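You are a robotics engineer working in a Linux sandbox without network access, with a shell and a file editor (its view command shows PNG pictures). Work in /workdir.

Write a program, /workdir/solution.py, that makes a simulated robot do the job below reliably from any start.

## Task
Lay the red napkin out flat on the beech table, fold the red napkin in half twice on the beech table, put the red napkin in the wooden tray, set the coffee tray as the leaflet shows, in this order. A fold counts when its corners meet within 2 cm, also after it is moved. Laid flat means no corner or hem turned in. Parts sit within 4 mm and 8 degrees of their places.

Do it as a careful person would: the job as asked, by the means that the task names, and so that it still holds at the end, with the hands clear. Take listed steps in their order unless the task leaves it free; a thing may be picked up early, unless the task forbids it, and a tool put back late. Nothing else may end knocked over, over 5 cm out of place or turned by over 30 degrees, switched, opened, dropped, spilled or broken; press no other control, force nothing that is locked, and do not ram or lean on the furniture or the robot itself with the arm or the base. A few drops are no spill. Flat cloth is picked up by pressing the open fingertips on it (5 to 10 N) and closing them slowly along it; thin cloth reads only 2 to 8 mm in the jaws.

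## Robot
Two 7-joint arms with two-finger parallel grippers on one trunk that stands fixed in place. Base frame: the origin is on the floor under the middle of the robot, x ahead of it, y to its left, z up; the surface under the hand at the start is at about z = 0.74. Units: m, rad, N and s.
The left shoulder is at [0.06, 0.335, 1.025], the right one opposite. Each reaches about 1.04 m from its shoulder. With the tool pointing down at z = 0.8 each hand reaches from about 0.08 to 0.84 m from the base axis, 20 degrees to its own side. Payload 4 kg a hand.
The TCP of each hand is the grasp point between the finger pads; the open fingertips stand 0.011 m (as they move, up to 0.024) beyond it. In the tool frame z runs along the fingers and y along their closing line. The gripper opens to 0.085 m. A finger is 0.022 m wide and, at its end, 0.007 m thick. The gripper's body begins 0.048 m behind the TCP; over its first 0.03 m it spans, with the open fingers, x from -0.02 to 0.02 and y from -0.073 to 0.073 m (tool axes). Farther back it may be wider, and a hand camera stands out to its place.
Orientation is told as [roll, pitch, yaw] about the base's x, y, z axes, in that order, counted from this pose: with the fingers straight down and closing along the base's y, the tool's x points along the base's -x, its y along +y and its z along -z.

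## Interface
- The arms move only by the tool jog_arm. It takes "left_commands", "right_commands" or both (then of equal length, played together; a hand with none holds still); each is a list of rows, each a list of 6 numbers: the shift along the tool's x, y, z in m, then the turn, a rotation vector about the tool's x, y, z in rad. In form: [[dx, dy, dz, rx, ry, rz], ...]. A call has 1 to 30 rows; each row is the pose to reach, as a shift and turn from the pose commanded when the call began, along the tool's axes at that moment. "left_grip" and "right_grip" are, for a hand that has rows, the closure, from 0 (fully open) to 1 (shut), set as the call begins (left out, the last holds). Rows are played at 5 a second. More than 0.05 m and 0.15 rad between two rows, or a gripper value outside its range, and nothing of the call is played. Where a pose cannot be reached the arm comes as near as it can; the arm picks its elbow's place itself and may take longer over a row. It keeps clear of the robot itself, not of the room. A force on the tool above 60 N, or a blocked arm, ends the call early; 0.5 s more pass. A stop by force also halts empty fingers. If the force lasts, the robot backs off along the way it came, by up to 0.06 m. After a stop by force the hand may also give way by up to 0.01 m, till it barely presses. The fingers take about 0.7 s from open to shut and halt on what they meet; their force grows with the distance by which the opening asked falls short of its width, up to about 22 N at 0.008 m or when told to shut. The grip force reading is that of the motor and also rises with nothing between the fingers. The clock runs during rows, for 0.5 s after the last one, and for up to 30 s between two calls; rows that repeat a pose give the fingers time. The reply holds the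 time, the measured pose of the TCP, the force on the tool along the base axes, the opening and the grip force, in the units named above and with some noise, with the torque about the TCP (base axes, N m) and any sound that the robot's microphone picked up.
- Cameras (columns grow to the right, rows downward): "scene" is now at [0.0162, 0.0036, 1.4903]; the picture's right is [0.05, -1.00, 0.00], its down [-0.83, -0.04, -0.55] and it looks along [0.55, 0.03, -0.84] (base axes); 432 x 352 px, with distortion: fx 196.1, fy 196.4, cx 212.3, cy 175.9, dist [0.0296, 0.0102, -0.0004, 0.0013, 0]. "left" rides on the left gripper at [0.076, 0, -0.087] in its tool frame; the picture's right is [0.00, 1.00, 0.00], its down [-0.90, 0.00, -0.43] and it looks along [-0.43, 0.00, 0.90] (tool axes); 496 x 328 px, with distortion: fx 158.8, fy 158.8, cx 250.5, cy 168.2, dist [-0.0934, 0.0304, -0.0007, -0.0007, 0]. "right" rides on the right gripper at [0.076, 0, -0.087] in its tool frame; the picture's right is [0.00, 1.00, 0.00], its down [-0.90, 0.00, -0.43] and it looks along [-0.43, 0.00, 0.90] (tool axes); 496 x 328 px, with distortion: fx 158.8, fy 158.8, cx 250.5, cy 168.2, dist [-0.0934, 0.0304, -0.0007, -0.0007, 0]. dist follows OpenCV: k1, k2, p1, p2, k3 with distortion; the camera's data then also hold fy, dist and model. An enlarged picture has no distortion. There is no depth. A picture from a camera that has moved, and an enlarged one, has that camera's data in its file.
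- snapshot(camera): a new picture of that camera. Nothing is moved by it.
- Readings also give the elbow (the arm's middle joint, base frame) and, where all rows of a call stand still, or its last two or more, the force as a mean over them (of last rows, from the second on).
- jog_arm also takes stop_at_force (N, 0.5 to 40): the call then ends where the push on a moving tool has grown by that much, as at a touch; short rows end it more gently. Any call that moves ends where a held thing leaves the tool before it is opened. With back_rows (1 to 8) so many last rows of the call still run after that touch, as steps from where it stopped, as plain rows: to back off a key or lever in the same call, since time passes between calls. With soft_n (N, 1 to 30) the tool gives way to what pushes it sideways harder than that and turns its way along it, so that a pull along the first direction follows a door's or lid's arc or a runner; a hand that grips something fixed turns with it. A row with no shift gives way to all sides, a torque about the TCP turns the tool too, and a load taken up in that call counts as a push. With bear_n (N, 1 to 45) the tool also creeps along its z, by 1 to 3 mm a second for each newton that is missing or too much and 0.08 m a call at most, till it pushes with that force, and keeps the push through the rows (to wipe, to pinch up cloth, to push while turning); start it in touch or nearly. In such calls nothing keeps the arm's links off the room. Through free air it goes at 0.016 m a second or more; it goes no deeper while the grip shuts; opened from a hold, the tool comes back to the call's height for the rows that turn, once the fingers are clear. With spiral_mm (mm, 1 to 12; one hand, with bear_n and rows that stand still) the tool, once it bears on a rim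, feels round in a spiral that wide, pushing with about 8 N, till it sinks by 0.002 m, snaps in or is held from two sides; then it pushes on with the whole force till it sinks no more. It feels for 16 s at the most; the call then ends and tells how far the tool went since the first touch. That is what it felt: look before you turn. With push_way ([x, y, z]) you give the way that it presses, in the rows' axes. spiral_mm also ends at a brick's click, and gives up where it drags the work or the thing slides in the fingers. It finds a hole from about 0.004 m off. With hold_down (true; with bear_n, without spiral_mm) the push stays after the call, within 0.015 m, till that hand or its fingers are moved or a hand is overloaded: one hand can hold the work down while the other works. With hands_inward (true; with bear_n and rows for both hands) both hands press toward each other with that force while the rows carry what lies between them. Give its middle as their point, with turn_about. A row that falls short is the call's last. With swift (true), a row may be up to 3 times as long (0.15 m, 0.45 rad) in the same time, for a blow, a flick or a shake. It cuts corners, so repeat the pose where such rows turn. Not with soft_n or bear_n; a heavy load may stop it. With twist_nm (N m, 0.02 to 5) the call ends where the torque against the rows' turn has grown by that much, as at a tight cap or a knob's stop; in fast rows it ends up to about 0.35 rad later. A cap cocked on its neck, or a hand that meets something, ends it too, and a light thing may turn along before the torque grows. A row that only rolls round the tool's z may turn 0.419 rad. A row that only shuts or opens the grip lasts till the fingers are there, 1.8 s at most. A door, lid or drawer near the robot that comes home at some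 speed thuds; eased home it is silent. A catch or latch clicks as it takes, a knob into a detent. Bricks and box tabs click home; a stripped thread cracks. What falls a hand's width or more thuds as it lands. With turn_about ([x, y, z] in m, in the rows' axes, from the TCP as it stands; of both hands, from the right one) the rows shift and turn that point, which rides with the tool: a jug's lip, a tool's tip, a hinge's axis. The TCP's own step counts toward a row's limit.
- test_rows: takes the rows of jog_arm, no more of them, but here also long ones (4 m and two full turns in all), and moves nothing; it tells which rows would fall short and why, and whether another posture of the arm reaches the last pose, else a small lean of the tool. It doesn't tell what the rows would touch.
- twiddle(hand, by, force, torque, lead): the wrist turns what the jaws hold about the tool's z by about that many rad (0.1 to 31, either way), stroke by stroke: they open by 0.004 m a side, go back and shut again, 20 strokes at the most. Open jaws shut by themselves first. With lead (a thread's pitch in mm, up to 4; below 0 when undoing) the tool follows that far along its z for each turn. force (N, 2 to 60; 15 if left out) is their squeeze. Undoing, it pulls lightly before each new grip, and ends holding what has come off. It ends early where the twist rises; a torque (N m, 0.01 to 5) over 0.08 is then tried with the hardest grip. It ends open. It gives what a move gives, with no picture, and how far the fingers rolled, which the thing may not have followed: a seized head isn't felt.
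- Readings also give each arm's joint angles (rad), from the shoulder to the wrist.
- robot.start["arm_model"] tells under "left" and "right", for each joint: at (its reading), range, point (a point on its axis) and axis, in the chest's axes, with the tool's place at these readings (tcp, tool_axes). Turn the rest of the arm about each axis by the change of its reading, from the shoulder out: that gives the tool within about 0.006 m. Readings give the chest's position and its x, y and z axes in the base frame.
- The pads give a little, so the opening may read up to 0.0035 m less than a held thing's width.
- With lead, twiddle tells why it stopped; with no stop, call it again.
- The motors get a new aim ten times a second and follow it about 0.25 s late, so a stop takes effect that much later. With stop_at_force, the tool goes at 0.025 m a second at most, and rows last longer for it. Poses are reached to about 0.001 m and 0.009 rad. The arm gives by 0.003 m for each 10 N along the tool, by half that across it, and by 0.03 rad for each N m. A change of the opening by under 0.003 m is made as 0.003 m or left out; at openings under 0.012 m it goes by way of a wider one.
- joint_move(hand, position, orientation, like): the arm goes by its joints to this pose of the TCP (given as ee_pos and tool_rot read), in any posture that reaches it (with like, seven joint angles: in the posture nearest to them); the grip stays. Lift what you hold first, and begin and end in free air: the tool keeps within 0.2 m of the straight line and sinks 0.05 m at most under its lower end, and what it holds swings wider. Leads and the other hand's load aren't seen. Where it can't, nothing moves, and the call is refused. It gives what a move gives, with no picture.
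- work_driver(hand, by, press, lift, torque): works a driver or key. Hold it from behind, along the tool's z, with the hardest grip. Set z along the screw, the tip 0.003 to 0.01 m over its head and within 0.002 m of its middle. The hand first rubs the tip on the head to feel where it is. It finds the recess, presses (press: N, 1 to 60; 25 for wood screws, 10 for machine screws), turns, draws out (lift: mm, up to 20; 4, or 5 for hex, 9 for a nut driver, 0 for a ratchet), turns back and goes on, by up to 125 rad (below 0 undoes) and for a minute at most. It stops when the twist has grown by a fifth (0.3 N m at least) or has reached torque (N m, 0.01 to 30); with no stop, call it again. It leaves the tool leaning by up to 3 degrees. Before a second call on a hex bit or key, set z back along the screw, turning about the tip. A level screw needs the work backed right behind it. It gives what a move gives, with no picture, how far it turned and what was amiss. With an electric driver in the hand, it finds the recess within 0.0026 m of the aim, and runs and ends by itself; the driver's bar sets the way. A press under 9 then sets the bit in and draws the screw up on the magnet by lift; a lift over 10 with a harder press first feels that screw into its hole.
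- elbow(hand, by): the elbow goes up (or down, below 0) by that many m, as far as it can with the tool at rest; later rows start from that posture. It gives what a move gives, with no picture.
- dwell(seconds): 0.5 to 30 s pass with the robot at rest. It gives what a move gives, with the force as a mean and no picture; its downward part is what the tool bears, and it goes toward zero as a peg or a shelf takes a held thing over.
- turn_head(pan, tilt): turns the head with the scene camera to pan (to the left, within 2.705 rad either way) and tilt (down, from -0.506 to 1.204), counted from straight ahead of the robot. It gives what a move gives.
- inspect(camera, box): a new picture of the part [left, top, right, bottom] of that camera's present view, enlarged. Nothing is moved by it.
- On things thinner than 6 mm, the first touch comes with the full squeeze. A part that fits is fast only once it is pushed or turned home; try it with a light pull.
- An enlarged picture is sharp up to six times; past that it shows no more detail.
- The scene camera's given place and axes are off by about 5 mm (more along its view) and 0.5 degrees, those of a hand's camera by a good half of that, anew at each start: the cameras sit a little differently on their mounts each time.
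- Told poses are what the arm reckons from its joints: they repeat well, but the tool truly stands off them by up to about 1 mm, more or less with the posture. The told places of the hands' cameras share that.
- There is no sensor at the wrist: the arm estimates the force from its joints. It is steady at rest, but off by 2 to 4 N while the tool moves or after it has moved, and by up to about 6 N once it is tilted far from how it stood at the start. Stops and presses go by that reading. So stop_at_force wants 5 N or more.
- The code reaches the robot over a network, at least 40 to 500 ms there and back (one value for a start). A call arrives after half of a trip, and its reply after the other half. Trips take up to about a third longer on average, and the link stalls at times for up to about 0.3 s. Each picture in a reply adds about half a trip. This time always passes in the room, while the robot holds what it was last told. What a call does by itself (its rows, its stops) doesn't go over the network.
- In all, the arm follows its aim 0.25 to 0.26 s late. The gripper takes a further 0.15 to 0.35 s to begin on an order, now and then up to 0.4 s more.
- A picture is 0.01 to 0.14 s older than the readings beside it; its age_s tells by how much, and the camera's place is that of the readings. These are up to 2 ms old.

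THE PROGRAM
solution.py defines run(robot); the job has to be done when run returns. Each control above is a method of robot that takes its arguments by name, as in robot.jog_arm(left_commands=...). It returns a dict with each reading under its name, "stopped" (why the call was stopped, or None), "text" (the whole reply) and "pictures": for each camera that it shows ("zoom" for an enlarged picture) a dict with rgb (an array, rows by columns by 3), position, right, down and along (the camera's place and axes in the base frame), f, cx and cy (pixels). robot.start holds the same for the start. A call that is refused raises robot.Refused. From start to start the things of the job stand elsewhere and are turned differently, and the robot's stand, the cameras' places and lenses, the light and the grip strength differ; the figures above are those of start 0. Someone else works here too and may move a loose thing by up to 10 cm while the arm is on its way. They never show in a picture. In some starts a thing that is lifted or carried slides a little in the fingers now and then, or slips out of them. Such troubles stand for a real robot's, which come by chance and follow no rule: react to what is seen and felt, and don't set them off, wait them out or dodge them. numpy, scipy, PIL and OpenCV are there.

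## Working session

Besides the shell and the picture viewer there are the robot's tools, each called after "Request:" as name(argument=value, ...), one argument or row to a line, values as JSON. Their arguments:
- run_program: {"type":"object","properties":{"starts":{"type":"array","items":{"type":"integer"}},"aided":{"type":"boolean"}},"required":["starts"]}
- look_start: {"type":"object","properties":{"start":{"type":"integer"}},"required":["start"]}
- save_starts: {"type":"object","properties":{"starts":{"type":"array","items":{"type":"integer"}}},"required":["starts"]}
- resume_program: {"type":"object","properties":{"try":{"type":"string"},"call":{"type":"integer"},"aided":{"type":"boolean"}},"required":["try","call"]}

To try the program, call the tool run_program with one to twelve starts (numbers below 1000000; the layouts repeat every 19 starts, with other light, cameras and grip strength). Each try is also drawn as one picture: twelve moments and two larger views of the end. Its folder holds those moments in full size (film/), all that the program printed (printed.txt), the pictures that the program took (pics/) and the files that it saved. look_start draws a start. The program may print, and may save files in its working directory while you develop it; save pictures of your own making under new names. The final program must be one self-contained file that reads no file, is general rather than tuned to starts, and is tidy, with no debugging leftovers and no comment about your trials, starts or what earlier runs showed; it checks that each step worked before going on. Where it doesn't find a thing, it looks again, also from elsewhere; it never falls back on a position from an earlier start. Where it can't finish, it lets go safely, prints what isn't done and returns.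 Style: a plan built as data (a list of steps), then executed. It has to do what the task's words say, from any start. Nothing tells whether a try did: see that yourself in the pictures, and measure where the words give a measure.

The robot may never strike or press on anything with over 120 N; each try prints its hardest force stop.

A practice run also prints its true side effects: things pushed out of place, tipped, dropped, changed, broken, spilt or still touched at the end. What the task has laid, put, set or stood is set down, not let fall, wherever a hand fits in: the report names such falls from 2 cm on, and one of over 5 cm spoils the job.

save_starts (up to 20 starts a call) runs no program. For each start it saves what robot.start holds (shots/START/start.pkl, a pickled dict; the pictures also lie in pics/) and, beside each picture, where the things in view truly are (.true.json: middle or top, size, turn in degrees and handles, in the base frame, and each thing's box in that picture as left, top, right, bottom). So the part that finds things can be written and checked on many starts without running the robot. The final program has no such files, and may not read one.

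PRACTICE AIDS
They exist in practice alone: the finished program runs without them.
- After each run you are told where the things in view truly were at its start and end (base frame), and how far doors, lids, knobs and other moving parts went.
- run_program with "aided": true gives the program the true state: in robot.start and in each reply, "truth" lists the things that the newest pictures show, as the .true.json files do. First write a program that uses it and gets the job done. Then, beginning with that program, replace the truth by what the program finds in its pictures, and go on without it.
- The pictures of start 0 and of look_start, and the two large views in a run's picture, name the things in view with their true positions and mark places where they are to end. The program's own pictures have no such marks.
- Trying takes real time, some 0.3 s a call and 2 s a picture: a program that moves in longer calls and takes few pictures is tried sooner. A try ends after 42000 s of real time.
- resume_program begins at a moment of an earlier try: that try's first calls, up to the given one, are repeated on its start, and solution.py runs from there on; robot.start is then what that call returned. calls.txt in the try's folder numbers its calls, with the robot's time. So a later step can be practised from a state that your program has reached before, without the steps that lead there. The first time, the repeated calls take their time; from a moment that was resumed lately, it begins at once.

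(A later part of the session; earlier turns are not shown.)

```bash
cd /workdir; ls -la . src dev; wc -l src/*.py dev/*.py; cat src/10_core.py
```

```text
.:
total 120
drwxr-xr-x 10 agent agent  4096 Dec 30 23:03 .
drwxr-xr-x 22 root  root   4096 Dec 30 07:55 ..
drwxr-xr-x  2 agent agent  4096 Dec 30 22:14 __pycache__
drwxr-xr-x  2 agent agent  4096 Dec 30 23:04 dev
drwxr-xr-x  2 agent agent  4096 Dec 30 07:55 pics
drwxr-xr-x 61 agent agent  4096 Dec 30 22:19 runs
drwxr-xr-x 21 agent agent  4096 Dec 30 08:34 shots
-rw-r--r--  1 agent agent 77858 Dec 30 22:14 solution.py
drwxr-xr-x  2 agent agent  4096 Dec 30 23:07 src
drwxr-xr-x  2 agent agent  4096 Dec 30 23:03 src_v1
drwxr-xr-x  3 agent agent  4096 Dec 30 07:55 start0

dev:
total 168
drwxr-xr-x  2 agent agent 4096 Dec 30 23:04 .
drwxr-xr-x 10 agent agent 4096 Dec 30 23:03 ..
-rw-r--r--  1 agent agent 4467 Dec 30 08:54 base.py
-rw-r--r--  1 agent agent 1370 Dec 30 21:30 cal.pkl
-rw-r--r--  1 agent agent 2665 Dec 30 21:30 cal.py
-rw-r--r--  1 agent agent 1288 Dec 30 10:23 cyc.py
-rw-r--r--  1 agent agent  889 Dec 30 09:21 draw.py
-rw-r--r--  1 agent agent 7227 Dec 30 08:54 e2.py
-rw-r--r--  1 agent agent  461 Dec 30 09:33 e3.py
-rw-r--r--  1 agent agent 2837 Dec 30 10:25 e4.py
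-rw-r--r--  1 agent agent 6223 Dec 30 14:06 e5.py
-rw-r--r--  1 agent agent 5855 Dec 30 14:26 e6.py
-rw-r--r--  1 agent agent 4953 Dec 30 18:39 e7.py
-rw-r--r--  1 agent agent 5367 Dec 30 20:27 e8body.py
-rw-r--r--  1 agent agent  462 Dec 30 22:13 ec.py
-rw-r--r--  1 agent agent 2227 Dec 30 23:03 fg.py
-rw-r--r--  1 agent agent 1204 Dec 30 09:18 ik.py
-rw-r--r--  1 agent agent  548 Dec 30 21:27 k.py
-rw-r--r--  1 agent agent 2017 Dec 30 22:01 k2.py
-rw-r--r--  1 agent agent  362 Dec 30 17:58 m.py
-rwxr-xr-x  1 agent agent  233 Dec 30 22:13 mk.sh
-rw-r--r--  1 agent agent 4877 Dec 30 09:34 mock.py
-rw-r--r--  1 agent agent  604 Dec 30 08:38 mont.py
-rw-r--r--  1 agent agent 2174 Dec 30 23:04 rg.py
-rwxr-xr-x  1 agent agent  244 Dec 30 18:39 show.sh
-rw-r--r--  1 agent agent 1149 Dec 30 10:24 t.py
-rw-r--r--  1 agent agent 1793 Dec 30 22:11 tg.py
-rw-r--r--  1 agent agent  918 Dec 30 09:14 tops.py
-rw-r--r--  1 agent agent  591 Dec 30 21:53 tp.py
-rw-r--r--  1 agent agent  786 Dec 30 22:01 tp2.py
-rw-r--r--  1 agent agent  520 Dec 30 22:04 tp3.py
-rwxr-xr-x  1 agent agent   78 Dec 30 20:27 v.sh
-rw-r--r--  1 agent agent 1689 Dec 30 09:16 vis.py
-rw-r--r--  1 agent agent 2914 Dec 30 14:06 wrap.py
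-rw-r--r--  1 agent agent 2685 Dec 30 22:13 wrapc.py

src:
total 116
drwxr-xr-x  2 agent agent  4096 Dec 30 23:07 .
drwxr-xr-x 10 agent agent  4096 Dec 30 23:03 ..
-rw-r--r--  1 agent agent 14933 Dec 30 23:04 10_core.py
-rw-r--r--  1 agent agent  6153 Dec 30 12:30 20_room.py
-rw-r--r--  1 agent agent  8615 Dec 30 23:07 30_clothvis.py
-rw-r--r--  1 agent agent  4880 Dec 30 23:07 35_job.py
-rw-r--r--  1 agent agent  6451 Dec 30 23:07 40_handling.py
-rw-r--r--  1 agent agent 13018 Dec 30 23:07 42_flatten.py
-rw-r--r--  1 agent agent  6603 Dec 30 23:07 45_fold.py
-rw-r--r--  1 agent agent 12575 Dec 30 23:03 50_partvis.py
-rw-r--r--  1 agent agent 16195 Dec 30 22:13 55_coffee.py
   344 src/10_core.py
   127 src/20_room.py
   160 src/30_clothvis.py
   116 src/35_job.py
   144 src/40_handling.py
   238 src/42_flatten.py
   137 src/45_fold.py
   234 src/50_partvis.py
   334 src/55_coffee.py
    81 dev/base.py
    42 dev/cal.py
    21 dev/cyc.py
    14 dev/draw.py
   120 dev/e2.py
    10 dev/e3.py
    45 dev/e4.py
    88 dev/e5.py
    80 dev/e6.py
    73 dev/e7.py
    78 dev/e8body.py
    10 dev/ec.py
    40 dev/fg.py
    24 dev/ik.py
     8 dev/k.py
    31 dev/k2.py
     6 dev/m.py
    68 dev/mock.py
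    13 dev/mont.py
    32 dev/rg.py
    21 dev/t.py
    24 dev/tg.py
    15 dev/tops.py
    11 dev/tp.py
    12 dev/tp2.py
     8 dev/tp3.py
    28 dev/vis.py
    44 dev/wrap.py
    51 dev/wrapc.py
  2932 total
"""Flatten, fold and put away the napkin, then set the coffee tray as its leaflet shows."""
import copy
import itertools
import re

import cv2
import numpy as np
from scipy import ndimage
from scipy.optimize import least_squares
from scipy.spatial.transform import Rotation

HANDS = ("left", "right")
SIDE = {"left": 1.0, "right": -1.0}
TABLE_Z = 0.74
FULL_GAP = 0.085
WRIST_BACK = 0.31        # from the TCP to the wrist's bend
WRIST_NEAREST = 0.262    # the elbow folds no further than this wrist-to-shoulder distance
WRIST_FARTHEST = 0.69
POSTURE = {"left": [-0.04, 0.6, -0.75, 1.34, 0.4, 1.36, 2.44],
           "right": [-0.34, 0.58, -1.0, 1.48, 0.49, 1.35, 2.44]}
FINGERS_DOWN = np.diag([-1.0, 1.0, -1.0])
# An open finger's end and its inner edge as the hand's camera sees them: from, to, and the way off the finger.
FINGER_EDGES = [((0.011, 0.0437, 0.008), (0.011, 0.0477, 0.008), (0, 0, 1)),
                ((-0.011, 0.0427, -0.014), (-0.011, 0.0427, 0.004), (0, -1, 0))]


class StepFailed(Exception):
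    """A step that could not be brought off."""


# ---------------------------------------------------------------- geometry

def unit(angle):
    return np.array([np.cos(angle), np.sin(angle)])


def heading(v):
    return float(np.arctan2(v[1], v[0]))


def length(v):
    return np.linalg.norm(v, axis=-1)


def direction(v):
    return np.asarray(v, float) / length(v)


def turned(v, angle):
    c, s = np.cos(angle), np.sin(angle)
    return np.asarray(v, float) @ np.array([[c, s], [-s, c]])


def wrap(angle, period=2 * np.pi):
    return (angle + period / 2) % period - period / 2


def at_height(xy, z):
    xy = np.asarray(xy, float)
    return np.concatenate([xy, np.broadcast_to(z, xy.shape[:-1])[..., None]], axis=-1)


def pose(xy, z, yaw, pitch=0.0, roll=0.0):
    """A tool pose. The yaw is not wrapped: it also tells which way the wrist is wound."""
    return np.array([xy[0], xy[1], z, roll, pitch, yaw], float)


def axes_of(tool):
    """The tool's x, y and z axes, as a matrix's columns."""
    (cr, cp, cy), (sr, sp, sy) = np.cos(tool[3:]).tolist(), np.sin(tool[3:]).tolist()
    return np.array([[-cy * cp, cy * sp * sr - sy * cr, -cy * sp * cr - sy * sr],
                     [-sy * cp, sy * sp * sr + cy * cr, cy * sr - sy * sp * cr],
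                     [sp, cp * sr, -cp * cr]])


def pose_from(position, axes, near_yaw):
    angles = Rotation.from_matrix(axes @ FINGERS_DOWN).as_euler("xyz")
    return np.array([*position, *angles[:2], near_yaw + wrap(angles[2] - near_yaw)])


def shifted(tool, dz=0.0, xy=(0.0, 0.0)):
    return tool + np.array([xy[0], xy[1], dz, 0, 0, 0])


def fingertip(gap):
    """How far the fingertips stand beyond the TCP at this opening."""
    return float(np.interp(gap, [0, 0.03, 0.05, 0.07, FULL_GAP], [0.0245, 0.0235, 0.0215, 0.0165, 0.011]))


def wrist_of(tool):
    return tool[:3] - WRIST_BACK * axes_of(tool)[:, 2]


def wrist_reach(hand, tool):
    """Distance from the shoulder to the wrist."""
    return float(length(wrist_of(tool) - [0.06, 0.335 * SIDE[hand], 1.025]))


def middle_yaw(hand, xy):
    """The tool's yaw that leaves the last joint most room, with the wrist over this place."""
    bearing = np.arctan2(SIDE[hand] * xy[1] - 0.335, xy[0] - 0.06)
    return SIDE[hand] * (2.75 + max(1.1 * bearing, -0.9))


def yaw_allowed(hand, tool):
    """Whether the last joint stays clear of its ends."""
    return abs(tool[5] - middle_yaw(hand, wrist_of(tool))) < 2.45 + 0.5 * abs(tool[3])


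def beyond_reach(hand, tool):
    reach = wrist_reach(hand, tool)
    return max(WRIST_NEAREST - reach, reach - WRIST_FARTHEST, 0.0)


def leaned_into_reach(hand, tool):
    """The pose, pitched about the jaws' closing line as little as the arm's reach asks for."""
    if not beyond_reach(hand, tool):
        return tool.copy()
    options = [tool + np.array([0, 0, 0, 0, lean, 0]) for lean in sorted(np.linspace(-0.3, 0.3, 21), key=abs)]
    return min(options, key=lambda option: beyond_reach(hand, option))


def lattice(moves, reach):
    """All sums of the moves, each taken from -reach to reach times."""
    counts = np.indices([2 * reach + 1] * len(moves)).reshape(len(moves), -1).T - reach
    return counts @ moves


# ---------------------------------------------------------------- pictures

class Picture:
    """A camera picture and its projection."""

    def __init__(self, data):
        self.rgb = data["rgb"]
        self.position = np.array(data["position"], float)
        self.axes = np.array([data["right"], data["down"], data["along"]], float)
        self.focal = np.array([data["f"], data.get("fy", data["f"])], float)
        self.centre = np.array([data["cx"], data["cy"]], float)
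        self.dist = data.get("dist")

    def corrected(self, error):
        """The picture with its camera shifted and turned by this much, along the camera's own axes."""
        picture = copy.copy(self)
        picture.position = self.position + error[:3] @ self.axes
        picture.axes = Rotation.from_rotvec(error[3:]).as_matrix().T @ self.axes
        return picture

    def project(self, points):
        local = (np.asarray(points, float) - self.position) @ self.axes.T
        depth = np.maximum(local[..., 2], 1e-3)
        x, y = local[..., 0] / depth, local[..., 1] / depth
        if self.dist is not None:
            k1, k2, p1, p2, k3 = self.dist
            r = x * x + y * y
            gain = 1 + r * (k1 + r * (k2 + r * k3))
            x, y = (x * gain + 2 * p1 * x * y + p2 * (r + 2 * x * x),
                    y * gain + p1 * (r + 2 * y * y) + 2 * p2 * x * y)
        return np.stack([x, y], axis=-1) * self.focal + self.centre

    def holds(self, pixels):
        rows, columns = self.rgb.shape[:2]
        return np.all((pixels >= 0) & (pixels <= [columns - 1, rows - 1]), axis=-1)


def sample(image, pixels):
    """The image, interpolated at an array of (column, row) places."""
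    flat = np.asarray(pixels, np.float32).reshape(-1, 2)
    grid = np.concatenate([flat, np.zeros((-len(flat) % 1024, 2), np.float32)]).reshape(-1, 1024, 2)
    values = cv2.remap(image, grid, None, cv2.INTER_LINEAR, borderMode=cv2.BORDER_REPLICATE)
    return values.reshape(-1, *image.shape[2:])[:len(flat)].reshape(np.shape(pixels)[:-1] + image.shape[2:])


class TopView:
    """A picture redrawn as a map of a level plane: x runs up it and y to its left."""

    def __init__(self, picture, low, high, step=0.001, z=TABLE_Z + 0.002):
        self.high, self.step = np.array(high, float), step
        rows, columns = np.round((self.high - low) / step).astype(int)
        self.xy = self.place(np.stack(np.meshgrid(np.arange(columns), np.arange(rows)), axis=-1))
        pixels = picture.project(at_height(self.xy, z))
        self.seen = picture.holds(pixels)
        self.rgb = cv2.GaussianBlur(sample(picture.rgb, pixels).astype(np.float32), (0, 0), 0.7) + 4
        self.red = np.log(self.rgb[..., 0] / self.rgb[..., 1])
        self.yellow = np.log(self.rgb[..., 1] / self.rgb[..., 2])

    def place(self, pixels):
        return self.high - np.asarray(pixels, float)[..., ::-1] * self.step

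    def pixel(self, xy):
        return ((self.high - xy) / self.step)[..., ::-1]

    def at(self, image, xy):
        return sample(image.astype(np.float32), self.pixel(xy))


def correlation(a, b):
    a, b = np.ravel(a) - np.mean(a), np.ravel(b) - np.mean(b)
    return float(a @ b / (length(a) * length(b) + 1e-9))


# ---------------------------------------------------------------- the robot

class Rig:
    """The arms and cameras, worked by absolute poses in the base frame."""

    def __init__(self, robot):
        self.robot = robot
        self.reply = robot.start
        self.aim = {hand: pose((0, 0), 0, 0) for hand in HANDS}
        self.resync()
        self.lens = {}
        self.camera_error = {name: np.zeros(6) for name in (*HANDS, "scene")}

    def resync(self):
        for hand in HANDS:
            angles = self.reply[hand + "_joint angles"]
            bearing = np.arctan2(SIDE[hand] * self.reply[hand + "_ee_pos"][1] - 0.335,
                                 self.reply[hand + "_ee_pos"][0] - 0.06)
            self.aim[hand][5] = SIDE[hand] * (2.9 + 1.1 * bearing - angles[6])
            self.aim[hand] = self.measured(hand)

    def measured(self, hand):
        tool = np.array(list(self.reply[hand + "_ee_pos"]) + list(self.reply[hand + "_tool_rot"]), float)
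        tool[5] = self.aim[hand][5] + wrap(tool[5] - self.aim[hand][5])
        return tool

    def gap(self, hand):
        return self.reply[hand + "_finger_gap"]

    def force(self, hand):
        return np.array(self.reply[hand + "_contact_force"])

    def move(self, paths, gaps=None, speed=0.22, spin=0.7, rest=0, go_on=False, **options):
        """Lead each hand through its waypoints, in step with the other. Tells whether all rows ran.

        With go_on, the move is carried on if a held thing leaves a hand on the way.
        """
        paths = {hand: np.atleast_2d(path) for hand, path in paths.items()}
        rows = {hand: [self.aim[hand]] for hand in paths}
        for leg in range(len(next(iter(paths.values())))):
            steps = {hand: paths[hand][leg] - rows[hand][-1] for hand in paths}
            seconds = max(max(length(d[:3]) / speed, length(d[3:]) / spin) for d in steps.values())
            count = max(1, int(np.ceil(5 * seconds - 1e-6)))
            for hand in paths:
                rows[hand] += [rows[hand][-1] + steps[hand] * (i + 1) / count for i in range(count)]
        rows = {hand: np.array(r[1:] + r[-1:] * rest) for hand, r in rows.items()}
        if speed > 0.24 or spin > 0.72:
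            options["swift"] = True
        while len(next(iter(rows.values()))):
            count = min(self._rows_that_fit(hand, r) for hand, r in rows.items())
            if not self._play({hand: r[:count] for hand, r in rows.items()}, gaps or {}, options):
                lost = re.search(r"row (\d+).*left the tool", self.reply["stopped"] or "")
                if not (lost and go_on):
                    return False
                left_over = {hand: r[min(int(lost[1]), len(r) - 1):] for hand, r in rows.items()}
                return self.move(left_over, None, speed, spin, go_on=True, **options)
            rows, gaps = {hand: r[count:] for hand, r in rows.items()}, None
        return True

    def _rows_that_fit(self, hand, rows):
        too_far = np.flatnonzero(length(rows[:30, 3:] - self.aim[hand][3:]) > 3.0)
        return too_far[0] if len(too_far) else min(30, len(rows))

    def _play(self, rows, gaps, options):
        call = dict(options)
        for hand, tools in rows.items():
            origin, frame = self.aim[hand][:3], axes_of(self.aim[hand])
            call[hand + "_commands"] = [
                [*map(float, (tool[:3] - origin) @ frame),
                 *map(float, Rotation.from_matrix(frame.T @ axes_of(tool)).as_rotvec())] for tool in tools]
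            if hand in gaps:
                call[hand + "_grip"] = float(np.clip(1 - gaps[hand] / FULL_GAP, 0, 1))
        self.reply = self.robot.jog_arm(**call)
        cut_short = bool(self.reply["stopped"]) or "out of reach" in self.reply["text"]
        for hand, tools in rows.items():
            self.aim[hand] = tools[-1].copy()
            off = self.measured(hand) - self.aim[hand]
            if cut_short or "bear_n" in options or length(off[:3]) > 0.004 or length(off[3:]) > 0.03:
                self.aim[hand] = self.measured(hand)
        return not cut_short

    def dash(self, paths, gaps=None):
        """A quick move of empty hands through free air."""
        return self.move(paths, gaps, speed=0.5, spin=2.0, rest=1, go_on=True)

    def stay(self, hands, gap=None, rows=1, **options):
        """Stand still, to work the fingers or to press."""
        gaps = None if gap is None else dict.fromkeys(hands, gap)
        return self.move({hand: self.aim[hand] for hand in hands}, gaps, rest=rows - 1, **options)

    def wound_up(self, hand):
        """Whether the arm has strayed into a posture that leaves its joints little room."""
        angles = self.reply[hand + "_joint angles"]
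        return angles[1] < 0 or angles[5] < 0 or np.abs(angles)[[0, 2, 4]].max() > 2.2

    def repose(self, hand, tool):
        """Go by the joints into the arm's usual posture."""
        self.reply = self.robot.joint_move(hand=hand, position=[float(v) for v in tool[:3]],
                                           orientation=[float(wrap(v)) for v in tool[3:]], like=POSTURE[hand])
        self.resync()

    def snapshot(self, camera):
        picture = Picture(self.robot.snapshot(camera=camera)["pictures"][camera]).corrected(self.camera_error[camera])
        self.lens[camera] = picture, self._mount(camera)
        return picture

    def _mount(self, camera):
        tool = self.measured(camera) if camera in HANDS else np.zeros(6)
        return tool[:3], axes_of(tool)

    def enlarge(self, camera, points):
        """An enlarged picture that holds these points."""
        if camera not in self.lens:
            self.snapshot(camera)
        lens, (origin_then, axes_then) = self.lens[camera]
        origin, axes = self._mount(camera)
        pixels = lens.project(origin_then + (points - origin) @ axes @ axes_then.T)
        size = np.array(lens.rgb.shape[1::-1])
        low = np.clip(np.floor(pixels.min(axis=0)) - 2, 0, size - 20)
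        high = np.clip(np.ceil(pixels.max(axis=0)) + 2, low + 20, size)
        reply = self.robot.inspect(camera=camera, box=[int(v) for v in (*low, *high)])
        return Picture(reply["pictures"]["zoom"]).corrected(self.camera_error[camera])

    def gauge_by_fingers(self, hand):
        """Learn how a hand's camera sits on its mount from where it shows the open fingers' edges."""
        picture, tool = self.snapshot(hand), self.measured(hand)
        red = np.log(cv2.GaussianBlur(picture.rgb[..., 0].astype(np.float32), (0, 0), 0.6) + 40)
        edges = [(np.linspace(first, last, 6) * (1, side, 1), 0.0008 * np.array(outward) * (1, side, 1))
                 for first, last, outward in FINGER_EDGES for side in (1, -1)]
        inner, outer = (tool[:3] + np.concatenate([points + sense * outward for points, outward in edges]) @ axes_of(tool).T
                        for sense in (-1, 1))
        error = np.zeros(3)
        for step, reach in ((0.001, 12), (0.00025, 4)):
            errors = error + lattice(np.eye(3) * step, reach)
            dark, light = (sample(red, picture.project(points - (errors @ picture.axes)[:, None]))
                           for points in (inner, outer))
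            scores = np.sqrt(np.maximum(light - dark, 0)).mean(axis=1)
            error = errors[np.argmax(scores)]
        if scores.max() > 0.5 and length(error[:2]) < 0.008:
            self.camera_error[hand][:3] += error

    def level_head(self):
        self.reply = self.robot.turn_head(pan=0.0, tilt=1.0)
```

```bash
cd /workdir; cat src/20_room.py src/30_clothvis.py src/35_job.py
```

```text
# ---------------------------------------------------------------- seeing the table

class Box:
    """A rectangle on the table. Its yaw is the heading of its first side."""

    def __init__(self, centre, yaw, size):
        self.centre, self.yaw, self.size = np.array(centre, float), float(yaw), np.array(size, float)

    def place(self, local):
        return self.centre + turned(local, self.yaw)

    def local(self, xy):
        return turned(xy - self.centre, -self.yaw)

    def corners(self):
        return self.place(self.size / 2 * [(1, 1), (-1, 1), (-1, -1), (1, -1)])

    def outside_by(self, xy):
        return np.max(np.abs(self.local(xy)) - self.size / 2, axis=-1)


def best_box(view, feature, size, yaws, front_only=False):
    """The rectangle of this size in which the feature most exceeds that of its surround, and by how much."""
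    reach = int((length(size) / 2 + 0.03) / view.step)
    offsets = -np.moveaxis(np.mgrid[-reach:reach + 1, -reach:reach + 1], 0, -1) * view.step
    found = []
    for yaw in yaws:
        shape = Box((0, 0), yaw, size)
        outside = shape.outside_by(offsets)
        inner = np.clip(0.5 - outside / view.step, 0, 1) * (1 + 2 * (outside > -0.02))
        outer = np.clip(0.5 + outside / view.step, 0, 1) * (outside < 0.02)
        if front_only:
            outer *= shape.local(offsets)[..., 1] < 0
        kernel = inner / inner.sum() - outer / outer.sum()
        response = cv2.filter2D(feature.astype(np.float32), -1, kernel.astype(np.float32),
                                borderType=cv2.BORDER_CONSTANT)
        _, score, _, pixel = cv2.minMaxLoc(response)
        found.append((score, Box(view.place(pixel), yaw, size)))
    return max(found, key=lambda option: option[0])


def first_fall(places, profile, by):
    """The first of the places at which the profile has dropped by so much within three steps."""
    return float(places[3 + np.argmax(np.append(profile[:-4] - profile[3:-1], np.inf) > by)])


def tones(view, wood):
    """How much redder, yellower and lighter than the bare wood each place is."""
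    return [channel - np.median(channel[wood & view.seen])
            for channel in (view.red, view.yellow, np.log(view.rgb[..., 1]))]


# For each thing: the size and the height of its outline, and its colour as a function of the tones.
OUTLINES = {
    "crockery tray": ((0.27, 0.19), 0.006, lambda red, yellow, light: (-red - 0.2) / 0.15 * (light < 0.3)),
    "wooden tray": ((0.245, 0.245), 0.018,
                    lambda red, yellow, light: (red - 0.3 * np.clip(light, -0.5, 0.5) - 0.04) / 0.2 * (yellow > -0.05)),
    "leaflet": ((0.42, 0.02), 0.005, lambda red, yellow, light: (-yellow - 0.08) / 0.1 * np.clip(light / 0.2, 0, 1)),
    "coffee tray": ((0.25, 0.15), 0.007,
                    lambda red, yellow, light: np.maximum((yellow - 0.03) / 0.2, (light - 0.3) / 0.15)),
}


class Room:
    """Where the table's edges, the three trays and the leaflet are."""

    def __init__(self, picture):
        low, high = (0.1, -0.8), (0.9, 0.72)
        view = TopView(picture, low, high, 0.004, TABLE_Z)
        x, y = view.xy[..., 0], view.xy[..., 1]
        middle = (x > 0.28) & (x < 0.62) & (np.abs(y) < 0.55)
        _, yellow, light = tones(view, middle)
        near, aside = x[:, 0] < 0.33, y[0] > 0.4
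        self.front = first_fall(x[near, 0], np.median(light[near][:, np.abs(y[0]) < 0.5], axis=1), 0.22) + 0.006
        tint = np.median(yellow[(x[:, 0] > 0.4) & (x[:, 0] < 0.9)][:, aside], axis=0)
        self.left = first_fall(y[0, aside][::-1], tint[::-1], 0.12) - 0.004
        self.things = {}
        for name, (_, height, _) in OUTLINES.items():
            view = TopView(picture, low, high, 0.004, TABLE_Z + height)
            if not self._find(name, view, middle, np.radians(np.arange(-134, -45, 2))):
                raise StepFailed(f"the {name} is not to be seen")

    def _find(self, name, view, wood, yaws):
        size, _, colour = OUTLINES[name]
        free = view.seen & self.on_table(view.xy, -0.02) & (self.clearance(view.xy, but=name) > -0.005)
        if name == "leaflet":
            free &= (view.xy[..., 0] > self.front + 0.2) & (np.abs(view.xy[..., 1]) < 0.5)
        elif "leaflet" in self.things:
            free &= view.xy[..., 0] < self.back(view.xy[..., 1])
        feature = np.clip(colour(*tones(view, wood)), 0, 1) * free
        score, box = best_box(view, feature, np.array(size), yaws, front_only=name == "leaflet")
        if score > 0.25:
            self.things[name] = Box(box.place((0, 0.09)), box.yaw, (0.42, 0.2)) if name == "leaflet" else box
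        return score > 0.25

    def find_again(self, name, picture):
        """Bring a tray's place up to date from a nearer picture. Tells whether it shows there."""
        box = self.things[name]
        view = TopView(picture, box.centre - 0.3, box.centre + 0.3, 0.0025, TABLE_Z + OUTLINES[name][1])
        wood = self.on_table(view.xy) & (self.clearance(view.xy) > 0.01)
        return self._find(name, view, wood, box.yaw + np.radians(np.arange(-30, 31, 1.5)))

    def shift(self, offset):
        self.front, self.left = self.front + offset[0], self.left + offset[1]
        for box in self.things.values():
            box.centre += offset

    def on_table(self, xy, margin=0.0):
        return (xy[..., 0] > self.front + margin) & (xy[..., 1] < self.left - margin)

    def clearance(self, xy, but=None):
        """How far these points are from the trays and the leaflet."""
        return np.min([np.ones(np.shape(xy)[:-1])]
                      + [box.outside_by(xy) for name, box in self.things.items() if name != but], axis=0)

    def free_sides(self):
        """The least and the greatest y of the free strip between the trays."""
        return (max(self.things[name].corners()[:, 1].max() for name in ("coffee tray", "crockery tray")),
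                self.things["wooden tray"].corners()[:, 1].min())

    def back(self, y):
        """The x of the leaflet's foot line at this y."""
        leaflet = self.things["leaflet"]
        foot = leaflet.place((0, -0.1))
        return foot[0] + (y - foot[1]) / np.tan(leaflet.yaw)


# ---------------------------------------------------------------- seeing the napkin

NAPKIN = 0.295
CHECK_PERIOD = 0.03425
STRIPE_WIDTH = 0.0145
FIRST_STRIPE = (0.006, 0.020)   # from a hem to the middle of its first red stripe: two hems of each kind


def stripes(distance, first):
    off = np.abs(wrap(distance - first, CHECK_PERIOD))
    return np.clip((STRIPE_WIDTH / 2 - off) / 0.004 + 0.5, 0, 1)


def gingham(across, along):
    """Redness of the check pattern where these two stripe profiles cross."""
    return (0.17 * np.add.outer(across, along) + 0.34 * np.outer(across, along)).astype(np.float32)


class Corner:
    """A true corner of the napkin, lying open on the table."""

    def __init__(self, xy, legs, kinds, score, index):
        self.xy, self.legs, self.score, self.index = xy, legs, score, index
        self.parity = sum(kinds) % 2    # neighbouring corners differ in this


class Cloth:
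    """The napkin's outline in a top view, with the hems and corners that its pattern confirms."""

    def __init__(self, view, allowed):
        self.view = view
        usable = view.seen & allowed
        tint = view.yellow - 0.2 * view.red
        wood = (tint > np.percentile(tint[usable], 90) - 0.13) & usable
        wood_tint, wood_red = np.median(tint[wood]), np.median(view.red[wood])
        bright = view.rgb[..., 0] > 0.3 * np.median(view.rgb[..., 0][wood])
        checks = (view.red > wood_red + 0.4) & (tint < wood_tint - 0.1) & bright & usable
        mask = (tint < wood_tint - 0.125) & (view.red > wood_red - 0.55) & bright & usable
        mask = ndimage.binary_opening(mask | checks, np.ones((3, 3)))
        labels, count = ndimage.label(mask)
        votes = np.bincount(labels[checks], minlength=count + 1)
        votes[0] = 0
        self.found = votes.max() * view.step ** 2 > 4e-5
        if not self.found:
            return
        self.mask = ndimage.binary_fill_holes(labels == votes.argmax())
        self.area = self.mask.sum() * view.step ** 2
        self.middle = view.xy[self.mask].mean(axis=0)
        self.redness = (1 - np.exp(-view.red)).astype(np.float32)
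        self._trace_outline(usable)
        self.hem = self._hem_scores() > 0.72
        self.corners = self._find_corners()

    def _trace_outline(self, usable):
        """Outline points 1 mm apart, counterclockwise, with their inward normals."""
        contours = cv2.findContours(self.mask.astype(np.uint8), cv2.RETR_EXTERNAL, cv2.CHAIN_APPROX_NONE)[0]
        points = self.view.place(max(contours, key=len)[:, 0])
        points = ndimage.gaussian_filter1d(points, 1.0, axis=0, mode="wrap")
        if cv2.contourArea(points.astype(np.float32), True) < 0:
            points = points[::-1]
        points = np.vstack([points, points[:1]])
        run = np.concatenate([[0], np.cumsum(length(np.diff(points, axis=0)))])
        even = np.arange(0, run[-1], 0.001)
        self.outline = np.stack([np.interp(even, run, points[:, k]) for k in (0, 1)], axis=1)
        tangent = ndimage.gaussian_filter1d(self.outline, 6, axis=0, order=1, mode="wrap")
        self.normal = turned(tangent / length(tangent)[:, None], np.pi / 2)
        self.cut = self.view.at(ndimage.binary_erosion(usable, iterations=3), self.outline) < 0.5

    def _hem_scores(self):
        """For each outline point, how well the pattern beside it fits a hem rather than a fold."""
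        depth, along = np.arange(2, 31) * 0.001, np.arange(-18, 19) * 0.001
        strip = self.view.at(self.redness, self.outline[:, None] + self.normal[:, None] * depth[:, None])
        strip = np.pad(strip, ((18, 18), (0, 0)), mode="wrap")
        scores = [cv2.matchTemplate(strip, gingham(stripes(along, phase), stripes(depth, first)),
                                    cv2.TM_CCOEFF_NORMED)[:, 0]
                  for first in FIRST_STRIPE for phase in np.arange(16) * CHECK_PERIOD / 16]
        return np.where(self.cut, 0, np.max(scores, axis=0))

    def _find_corners(self):
        outline, count = self.outline, len(self.outline)
        ahead, behind = np.roll(outline, -15, axis=0) - outline, np.roll(outline, 15, axis=0) - outline
        angle = (np.arctan2(behind[:, 1], behind[:, 0]) - np.arctan2(ahead[:, 1], ahead[:, 0])) % (2 * np.pi)
        sharpest = (angle == ndimage.minimum_filter1d(angle, 21, mode="wrap")) & (angle < 2.2) & ~self.cut
        depth = np.arange(2, 36) * 0.001
        corners = []
        for index in np.flatnonzero(sharpest):
            legs = []
            for sense in (1, -1):
                points = outline[(index + sense * np.arange(4, 28)) % count]
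                axis = np.linalg.svd(points - points.mean(axis=0), full_matrices=False)[2][0]
                legs.append((points.mean(axis=0), axis * np.sign(axis @ (points[-1] - points[0]))))
            (a, u), (b, v) = legs
            if abs(u @ v) > 0.55:
                continue
            xy = a + u * np.linalg.solve(np.column_stack([u, -v]), b - a)[0]
            if length(xy - outline[index]) > 0.006:
                continue
            patch = self.view.at(self.redness, xy + depth[:, None, None] * u + depth[None, :, None] * v)
            score, kinds = max(
                (correlation(patch, gingham(stripes(depth, FIRST_STRIPE[i]), stripes(depth, FIRST_STRIPE[j]))), (i, j))
                for i in (0, 1) for j in (0, 1))
            if score > 0.72:
                corners.append(Corner(xy, (u, v), kinds, score, index))
        return corners

    def hem_runs(self):
        """Stretches of the outline that are one hem, as (first index, number of points)."""
        count = len(self.outline)
        hem = ndimage.minimum_filter1d(ndimage.maximum_filter1d(self.hem, 25, mode="wrap"), 25, mode="wrap")
        for corner in self.corners:
            hem[(corner.index + np.arange(-30, 31)) % count] = True
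        bend = np.sum(np.roll(self.normal, 9, axis=0) * np.roll(self.normal, -9, axis=0), axis=1)
        for corner in self.corners:
            bend[(corner.index + np.arange(-22, 23)) % count] = 1
        hem &= bend > 0.8
        hem[[corner.index for corner in self.corners]] = False
        starts = np.flatnonzero(hem & ~np.roll(hem, 1))
        return [(int(first), int(np.argmin(np.roll(hem, -first)))) for first in starts]

    def weave_at(self, xy):
        """The heading of the checks about these places, to within a quarter turn."""
        down, right = np.gradient(cv2.GaussianBlur(self.redness, (0, 0), 1.5))
        slope = down + 1j * right
        votes = slope ** 4 / (np.abs(slope) ** 2 + 1e-9) * ndimage.binary_erosion(self.mask, iterations=4)
        real, imaginary = (self.view.at(cv2.GaussianBlur(part, (0, 0), 12), xy) for part in (votes.real, votes.imag))
        return np.arctan2(imaginary, real) / 4

    def quadrangle(self):
        """The outline's four outermost points: far left, near left, near right and far right."""
        yaw = wrap(np.radians(cv2.minAreaRect((1000 * self.outline).astype(np.float32))[2]), np.pi / 2)
        return self.outline[np.argmax(self.outline @ unit(yaw + np.pi / 4 + np.pi / 2 * np.arange(4)), axis=0)]

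    def sides(self):
        """The lengths of the quadrangle's left, near, right and far sides."""
        corners = self.quadrangle()
        return length(np.roll(corners, -1, axis=0) - corners)

    def bulge(self):
        """How far the outline strays from the quadrangle."""
        polygon = (1000 * self.quadrangle()).astype(np.float32)
        return max(abs(cv2.pointPolygonTest(polygon, point, True)) for point in (1000 * self.outline[::4]).tolist()) / 1000

    def edge_towards(self, xy, way):
        """Where a line from this place in this direction leaves the cloth."""
        ahead, aside = turned(self.outline - xy, -heading(way)).T
        return xy + way * ahead[np.abs(aside) < max(0.01, 2 * np.abs(aside).min())].max()

    def _features(self):
        silhouette = cv2.GaussianBlur(self.mask.astype(np.float32), (0, 0), 2)
        return np.dstack([silhouette, 1.2 * self.redness, self.view.yellow]).astype(np.float32)

    def shift_to(self, other, xy):
        """How far the part about this place lies elsewhere in another picture, and how alike the two are."""
        offsets = -np.moveaxis(np.mgrid[-40:41, -40:41], 0, -1) * other.view.step
        likeness = cv2.matchTemplate(other._features(), self.view.at(self._features(), xy + offsets), cv2.TM_CCOEFF_NORMED)
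        shifts = other.view.xy[40:-40, 40:-40] - xy
        best = np.unravel_index(np.argmax(likeness - 4 * length(shifts) - (length(shifts) > 0.045)), likeness.shape)
        return shifts[best], float(likeness[best])


# ---------------------------------------------------------------- getting ready, and the wooden tray

HOVER_Z = 0.87
RIM_MIDDLE = 0.1165      # from the wooden tray's centre
STRIP_WIDTH = 0.50       # the free strip wanted for spreading the napkin


class Job:
    """The robot and what it knows of the table."""

    def __init__(self, robot):
        self.rig = Rig(robot)
        self.room = None
        self.tray_shift = np.zeros(2)    # how far the robot itself has slid the wooden tray
        self.misses = 0                  # pinches in a row that did not get the napkin
        self.chance = np.random.default_rng(0)
        self.parts = {}
        self.parts_set = []

    def park(self, right_y, left_y):
        """Raise both hands and take them to the sides of the scene camera's view."""
        rig, paths = self.rig, {}
        for hand, y in (("left", left_y), ("right", right_y)):
            tool = rig.aim[hand]
            paths[hand] = [pose(tool[:2], max(tool[2], 0.92), tool[5]), pose((0.42, y), 1.02, SIDE[hand] * np.pi / 2)]
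        rig.dash(paths)
        for hand in HANDS:
            if rig.wound_up(hand):
                rig.repose(hand, shifted(rig.aim[hand], 0.04))

    def park_left_hand(self):
        tool = self.rig.aim["left"]
        if tool[1] < 0.3 or tool[2] < 0.95:
            self.rig.dash({"left": [shifted(tool, max(0.92 - tool[2], 0)), pose((0.42, 0.40), 1.02, np.pi / 2)]})

    def park_beside_strip(self):
        right, left = self.room.free_sides()
        self.park(min(right - 0.06, -0.28), max(left + 0.06, 0.28))

    def strip_middle(self):
        """The y at which the napkin is laid out."""
        right, left = self.room.free_sides()
        return float(np.clip(0.0, right + 0.21, max(left - 0.21, right + 0.21)))


def survey(job):
    """Bring the arms into their usual posture and find the things on the table."""
    rig = job.rig
    for hand in HANDS:
        if np.abs(np.subtract(rig.reply[hand + "_joint angles"], POSTURE[hand])).max() > 1.5:
            rig.repose(hand, pose((0.45, 0.27 * SIDE[hand]), 1.05, 0.0))
    rig.level_head()
    rig.dash({"left": pose((0.42, 0.40), 1.08, np.pi / 2), "right": pose((0.42, -0.45), 1.08, -np.pi / 2)})
    for hand in HANDS:
        rig.gauge_by_fingers(hand)
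    scene = rig.snapshot("scene")
    job.room = room = Room(scene)
    from_afar = room.things["wooden tray"]
    near = look_at_wooden_tray(job)
    offset = near.centre - from_afar.centre
    if length(offset) < 0.035:
        room.things["wooden tray"] = from_afar
        room.shift(offset)
        rig.camera_error["scene"][:3] = scene.axes @ at_height(offset, 0.0)
    room.things["wooden tray"] = near


def look_at_wooden_tray(job):
    for height in (1.06, 1.11):
        job.rig.dash({"left": pose(job.room.things["wooden tray"].centre + (0, 0.06), height, np.pi / 2)})
        if job.room.find_again("wooden tray", job.rig.snapshot("left")):
            return job.room.things["wooden tray"]
    raise StepFailed("the wooden tray is not to be seen")


def slide_wooden_tray(job, shift):
    """Take the tray by the middle of its left rim and slide it, till it has been slid by this much in all."""
    rig, room = job.rig, job.room
    for _ in range(6):
        tray = room.things["wooden tray"]
        if length(shift - job.tray_shift) < 0.012:
            return
        outward = np.pi / 2 + wrap(tray.yaw, np.pi / 2)
        grip = pose(tray.centre + RIM_MIDDLE * unit(outward), 0.776, outward + np.pi / 2)
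        rig.dash({"left": shifted(grip, 0.25)}, {"left": 0.045})
        if not room.find_again("wooden tray", rig.snapshot("left")):
            look_at_wooden_tray(job)
        if length(room.things["wooden tray"].centre - tray.centre) > 0.012:
            continue
        rig.move({"left": shifted(grip, 0.03)}, rest=1)
        if rig.move({"left": grip}, speed=0.025, stop_at_force=8):
            rig.stay(["left"], gap=0.0)
            if 0.002 < rig.gap("left") < 0.02:
                rig.move({"left": shifted(grip, xy=shift - job.tray_shift)}, speed=0.15, rest=1)
                way = rig.aim["left"][:2] - grip[:2]
                job.tray_shift += way
                room.things["wooden tray"] = Box(tray.centre + way, tray.yaw, tray.size)
            rig.stay(["left"], gap=0.04)
        rig.move({"left": shifted(rig.aim["left"], 0.08)}, go_on=True)
        look_at_wooden_tray(job)
    raise StepFailed("the wooden tray would not slide")


def make_room(job):
    """Slide the wooden tray aside, as far as spreading the napkin needs."""
    room = job.room
    right, left = room.free_sides()
    way = min(STRIP_WIDTH - (left - right), room.left - 0.01 - room.things["wooden tray"].corners()[:, 1].max())
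    if way > 0.03:
        slide_wooden_tray(job, job.tray_shift + (0, way))


def return_wooden_tray(job):
    slide_wooden_tray(job, np.zeros(2))
```

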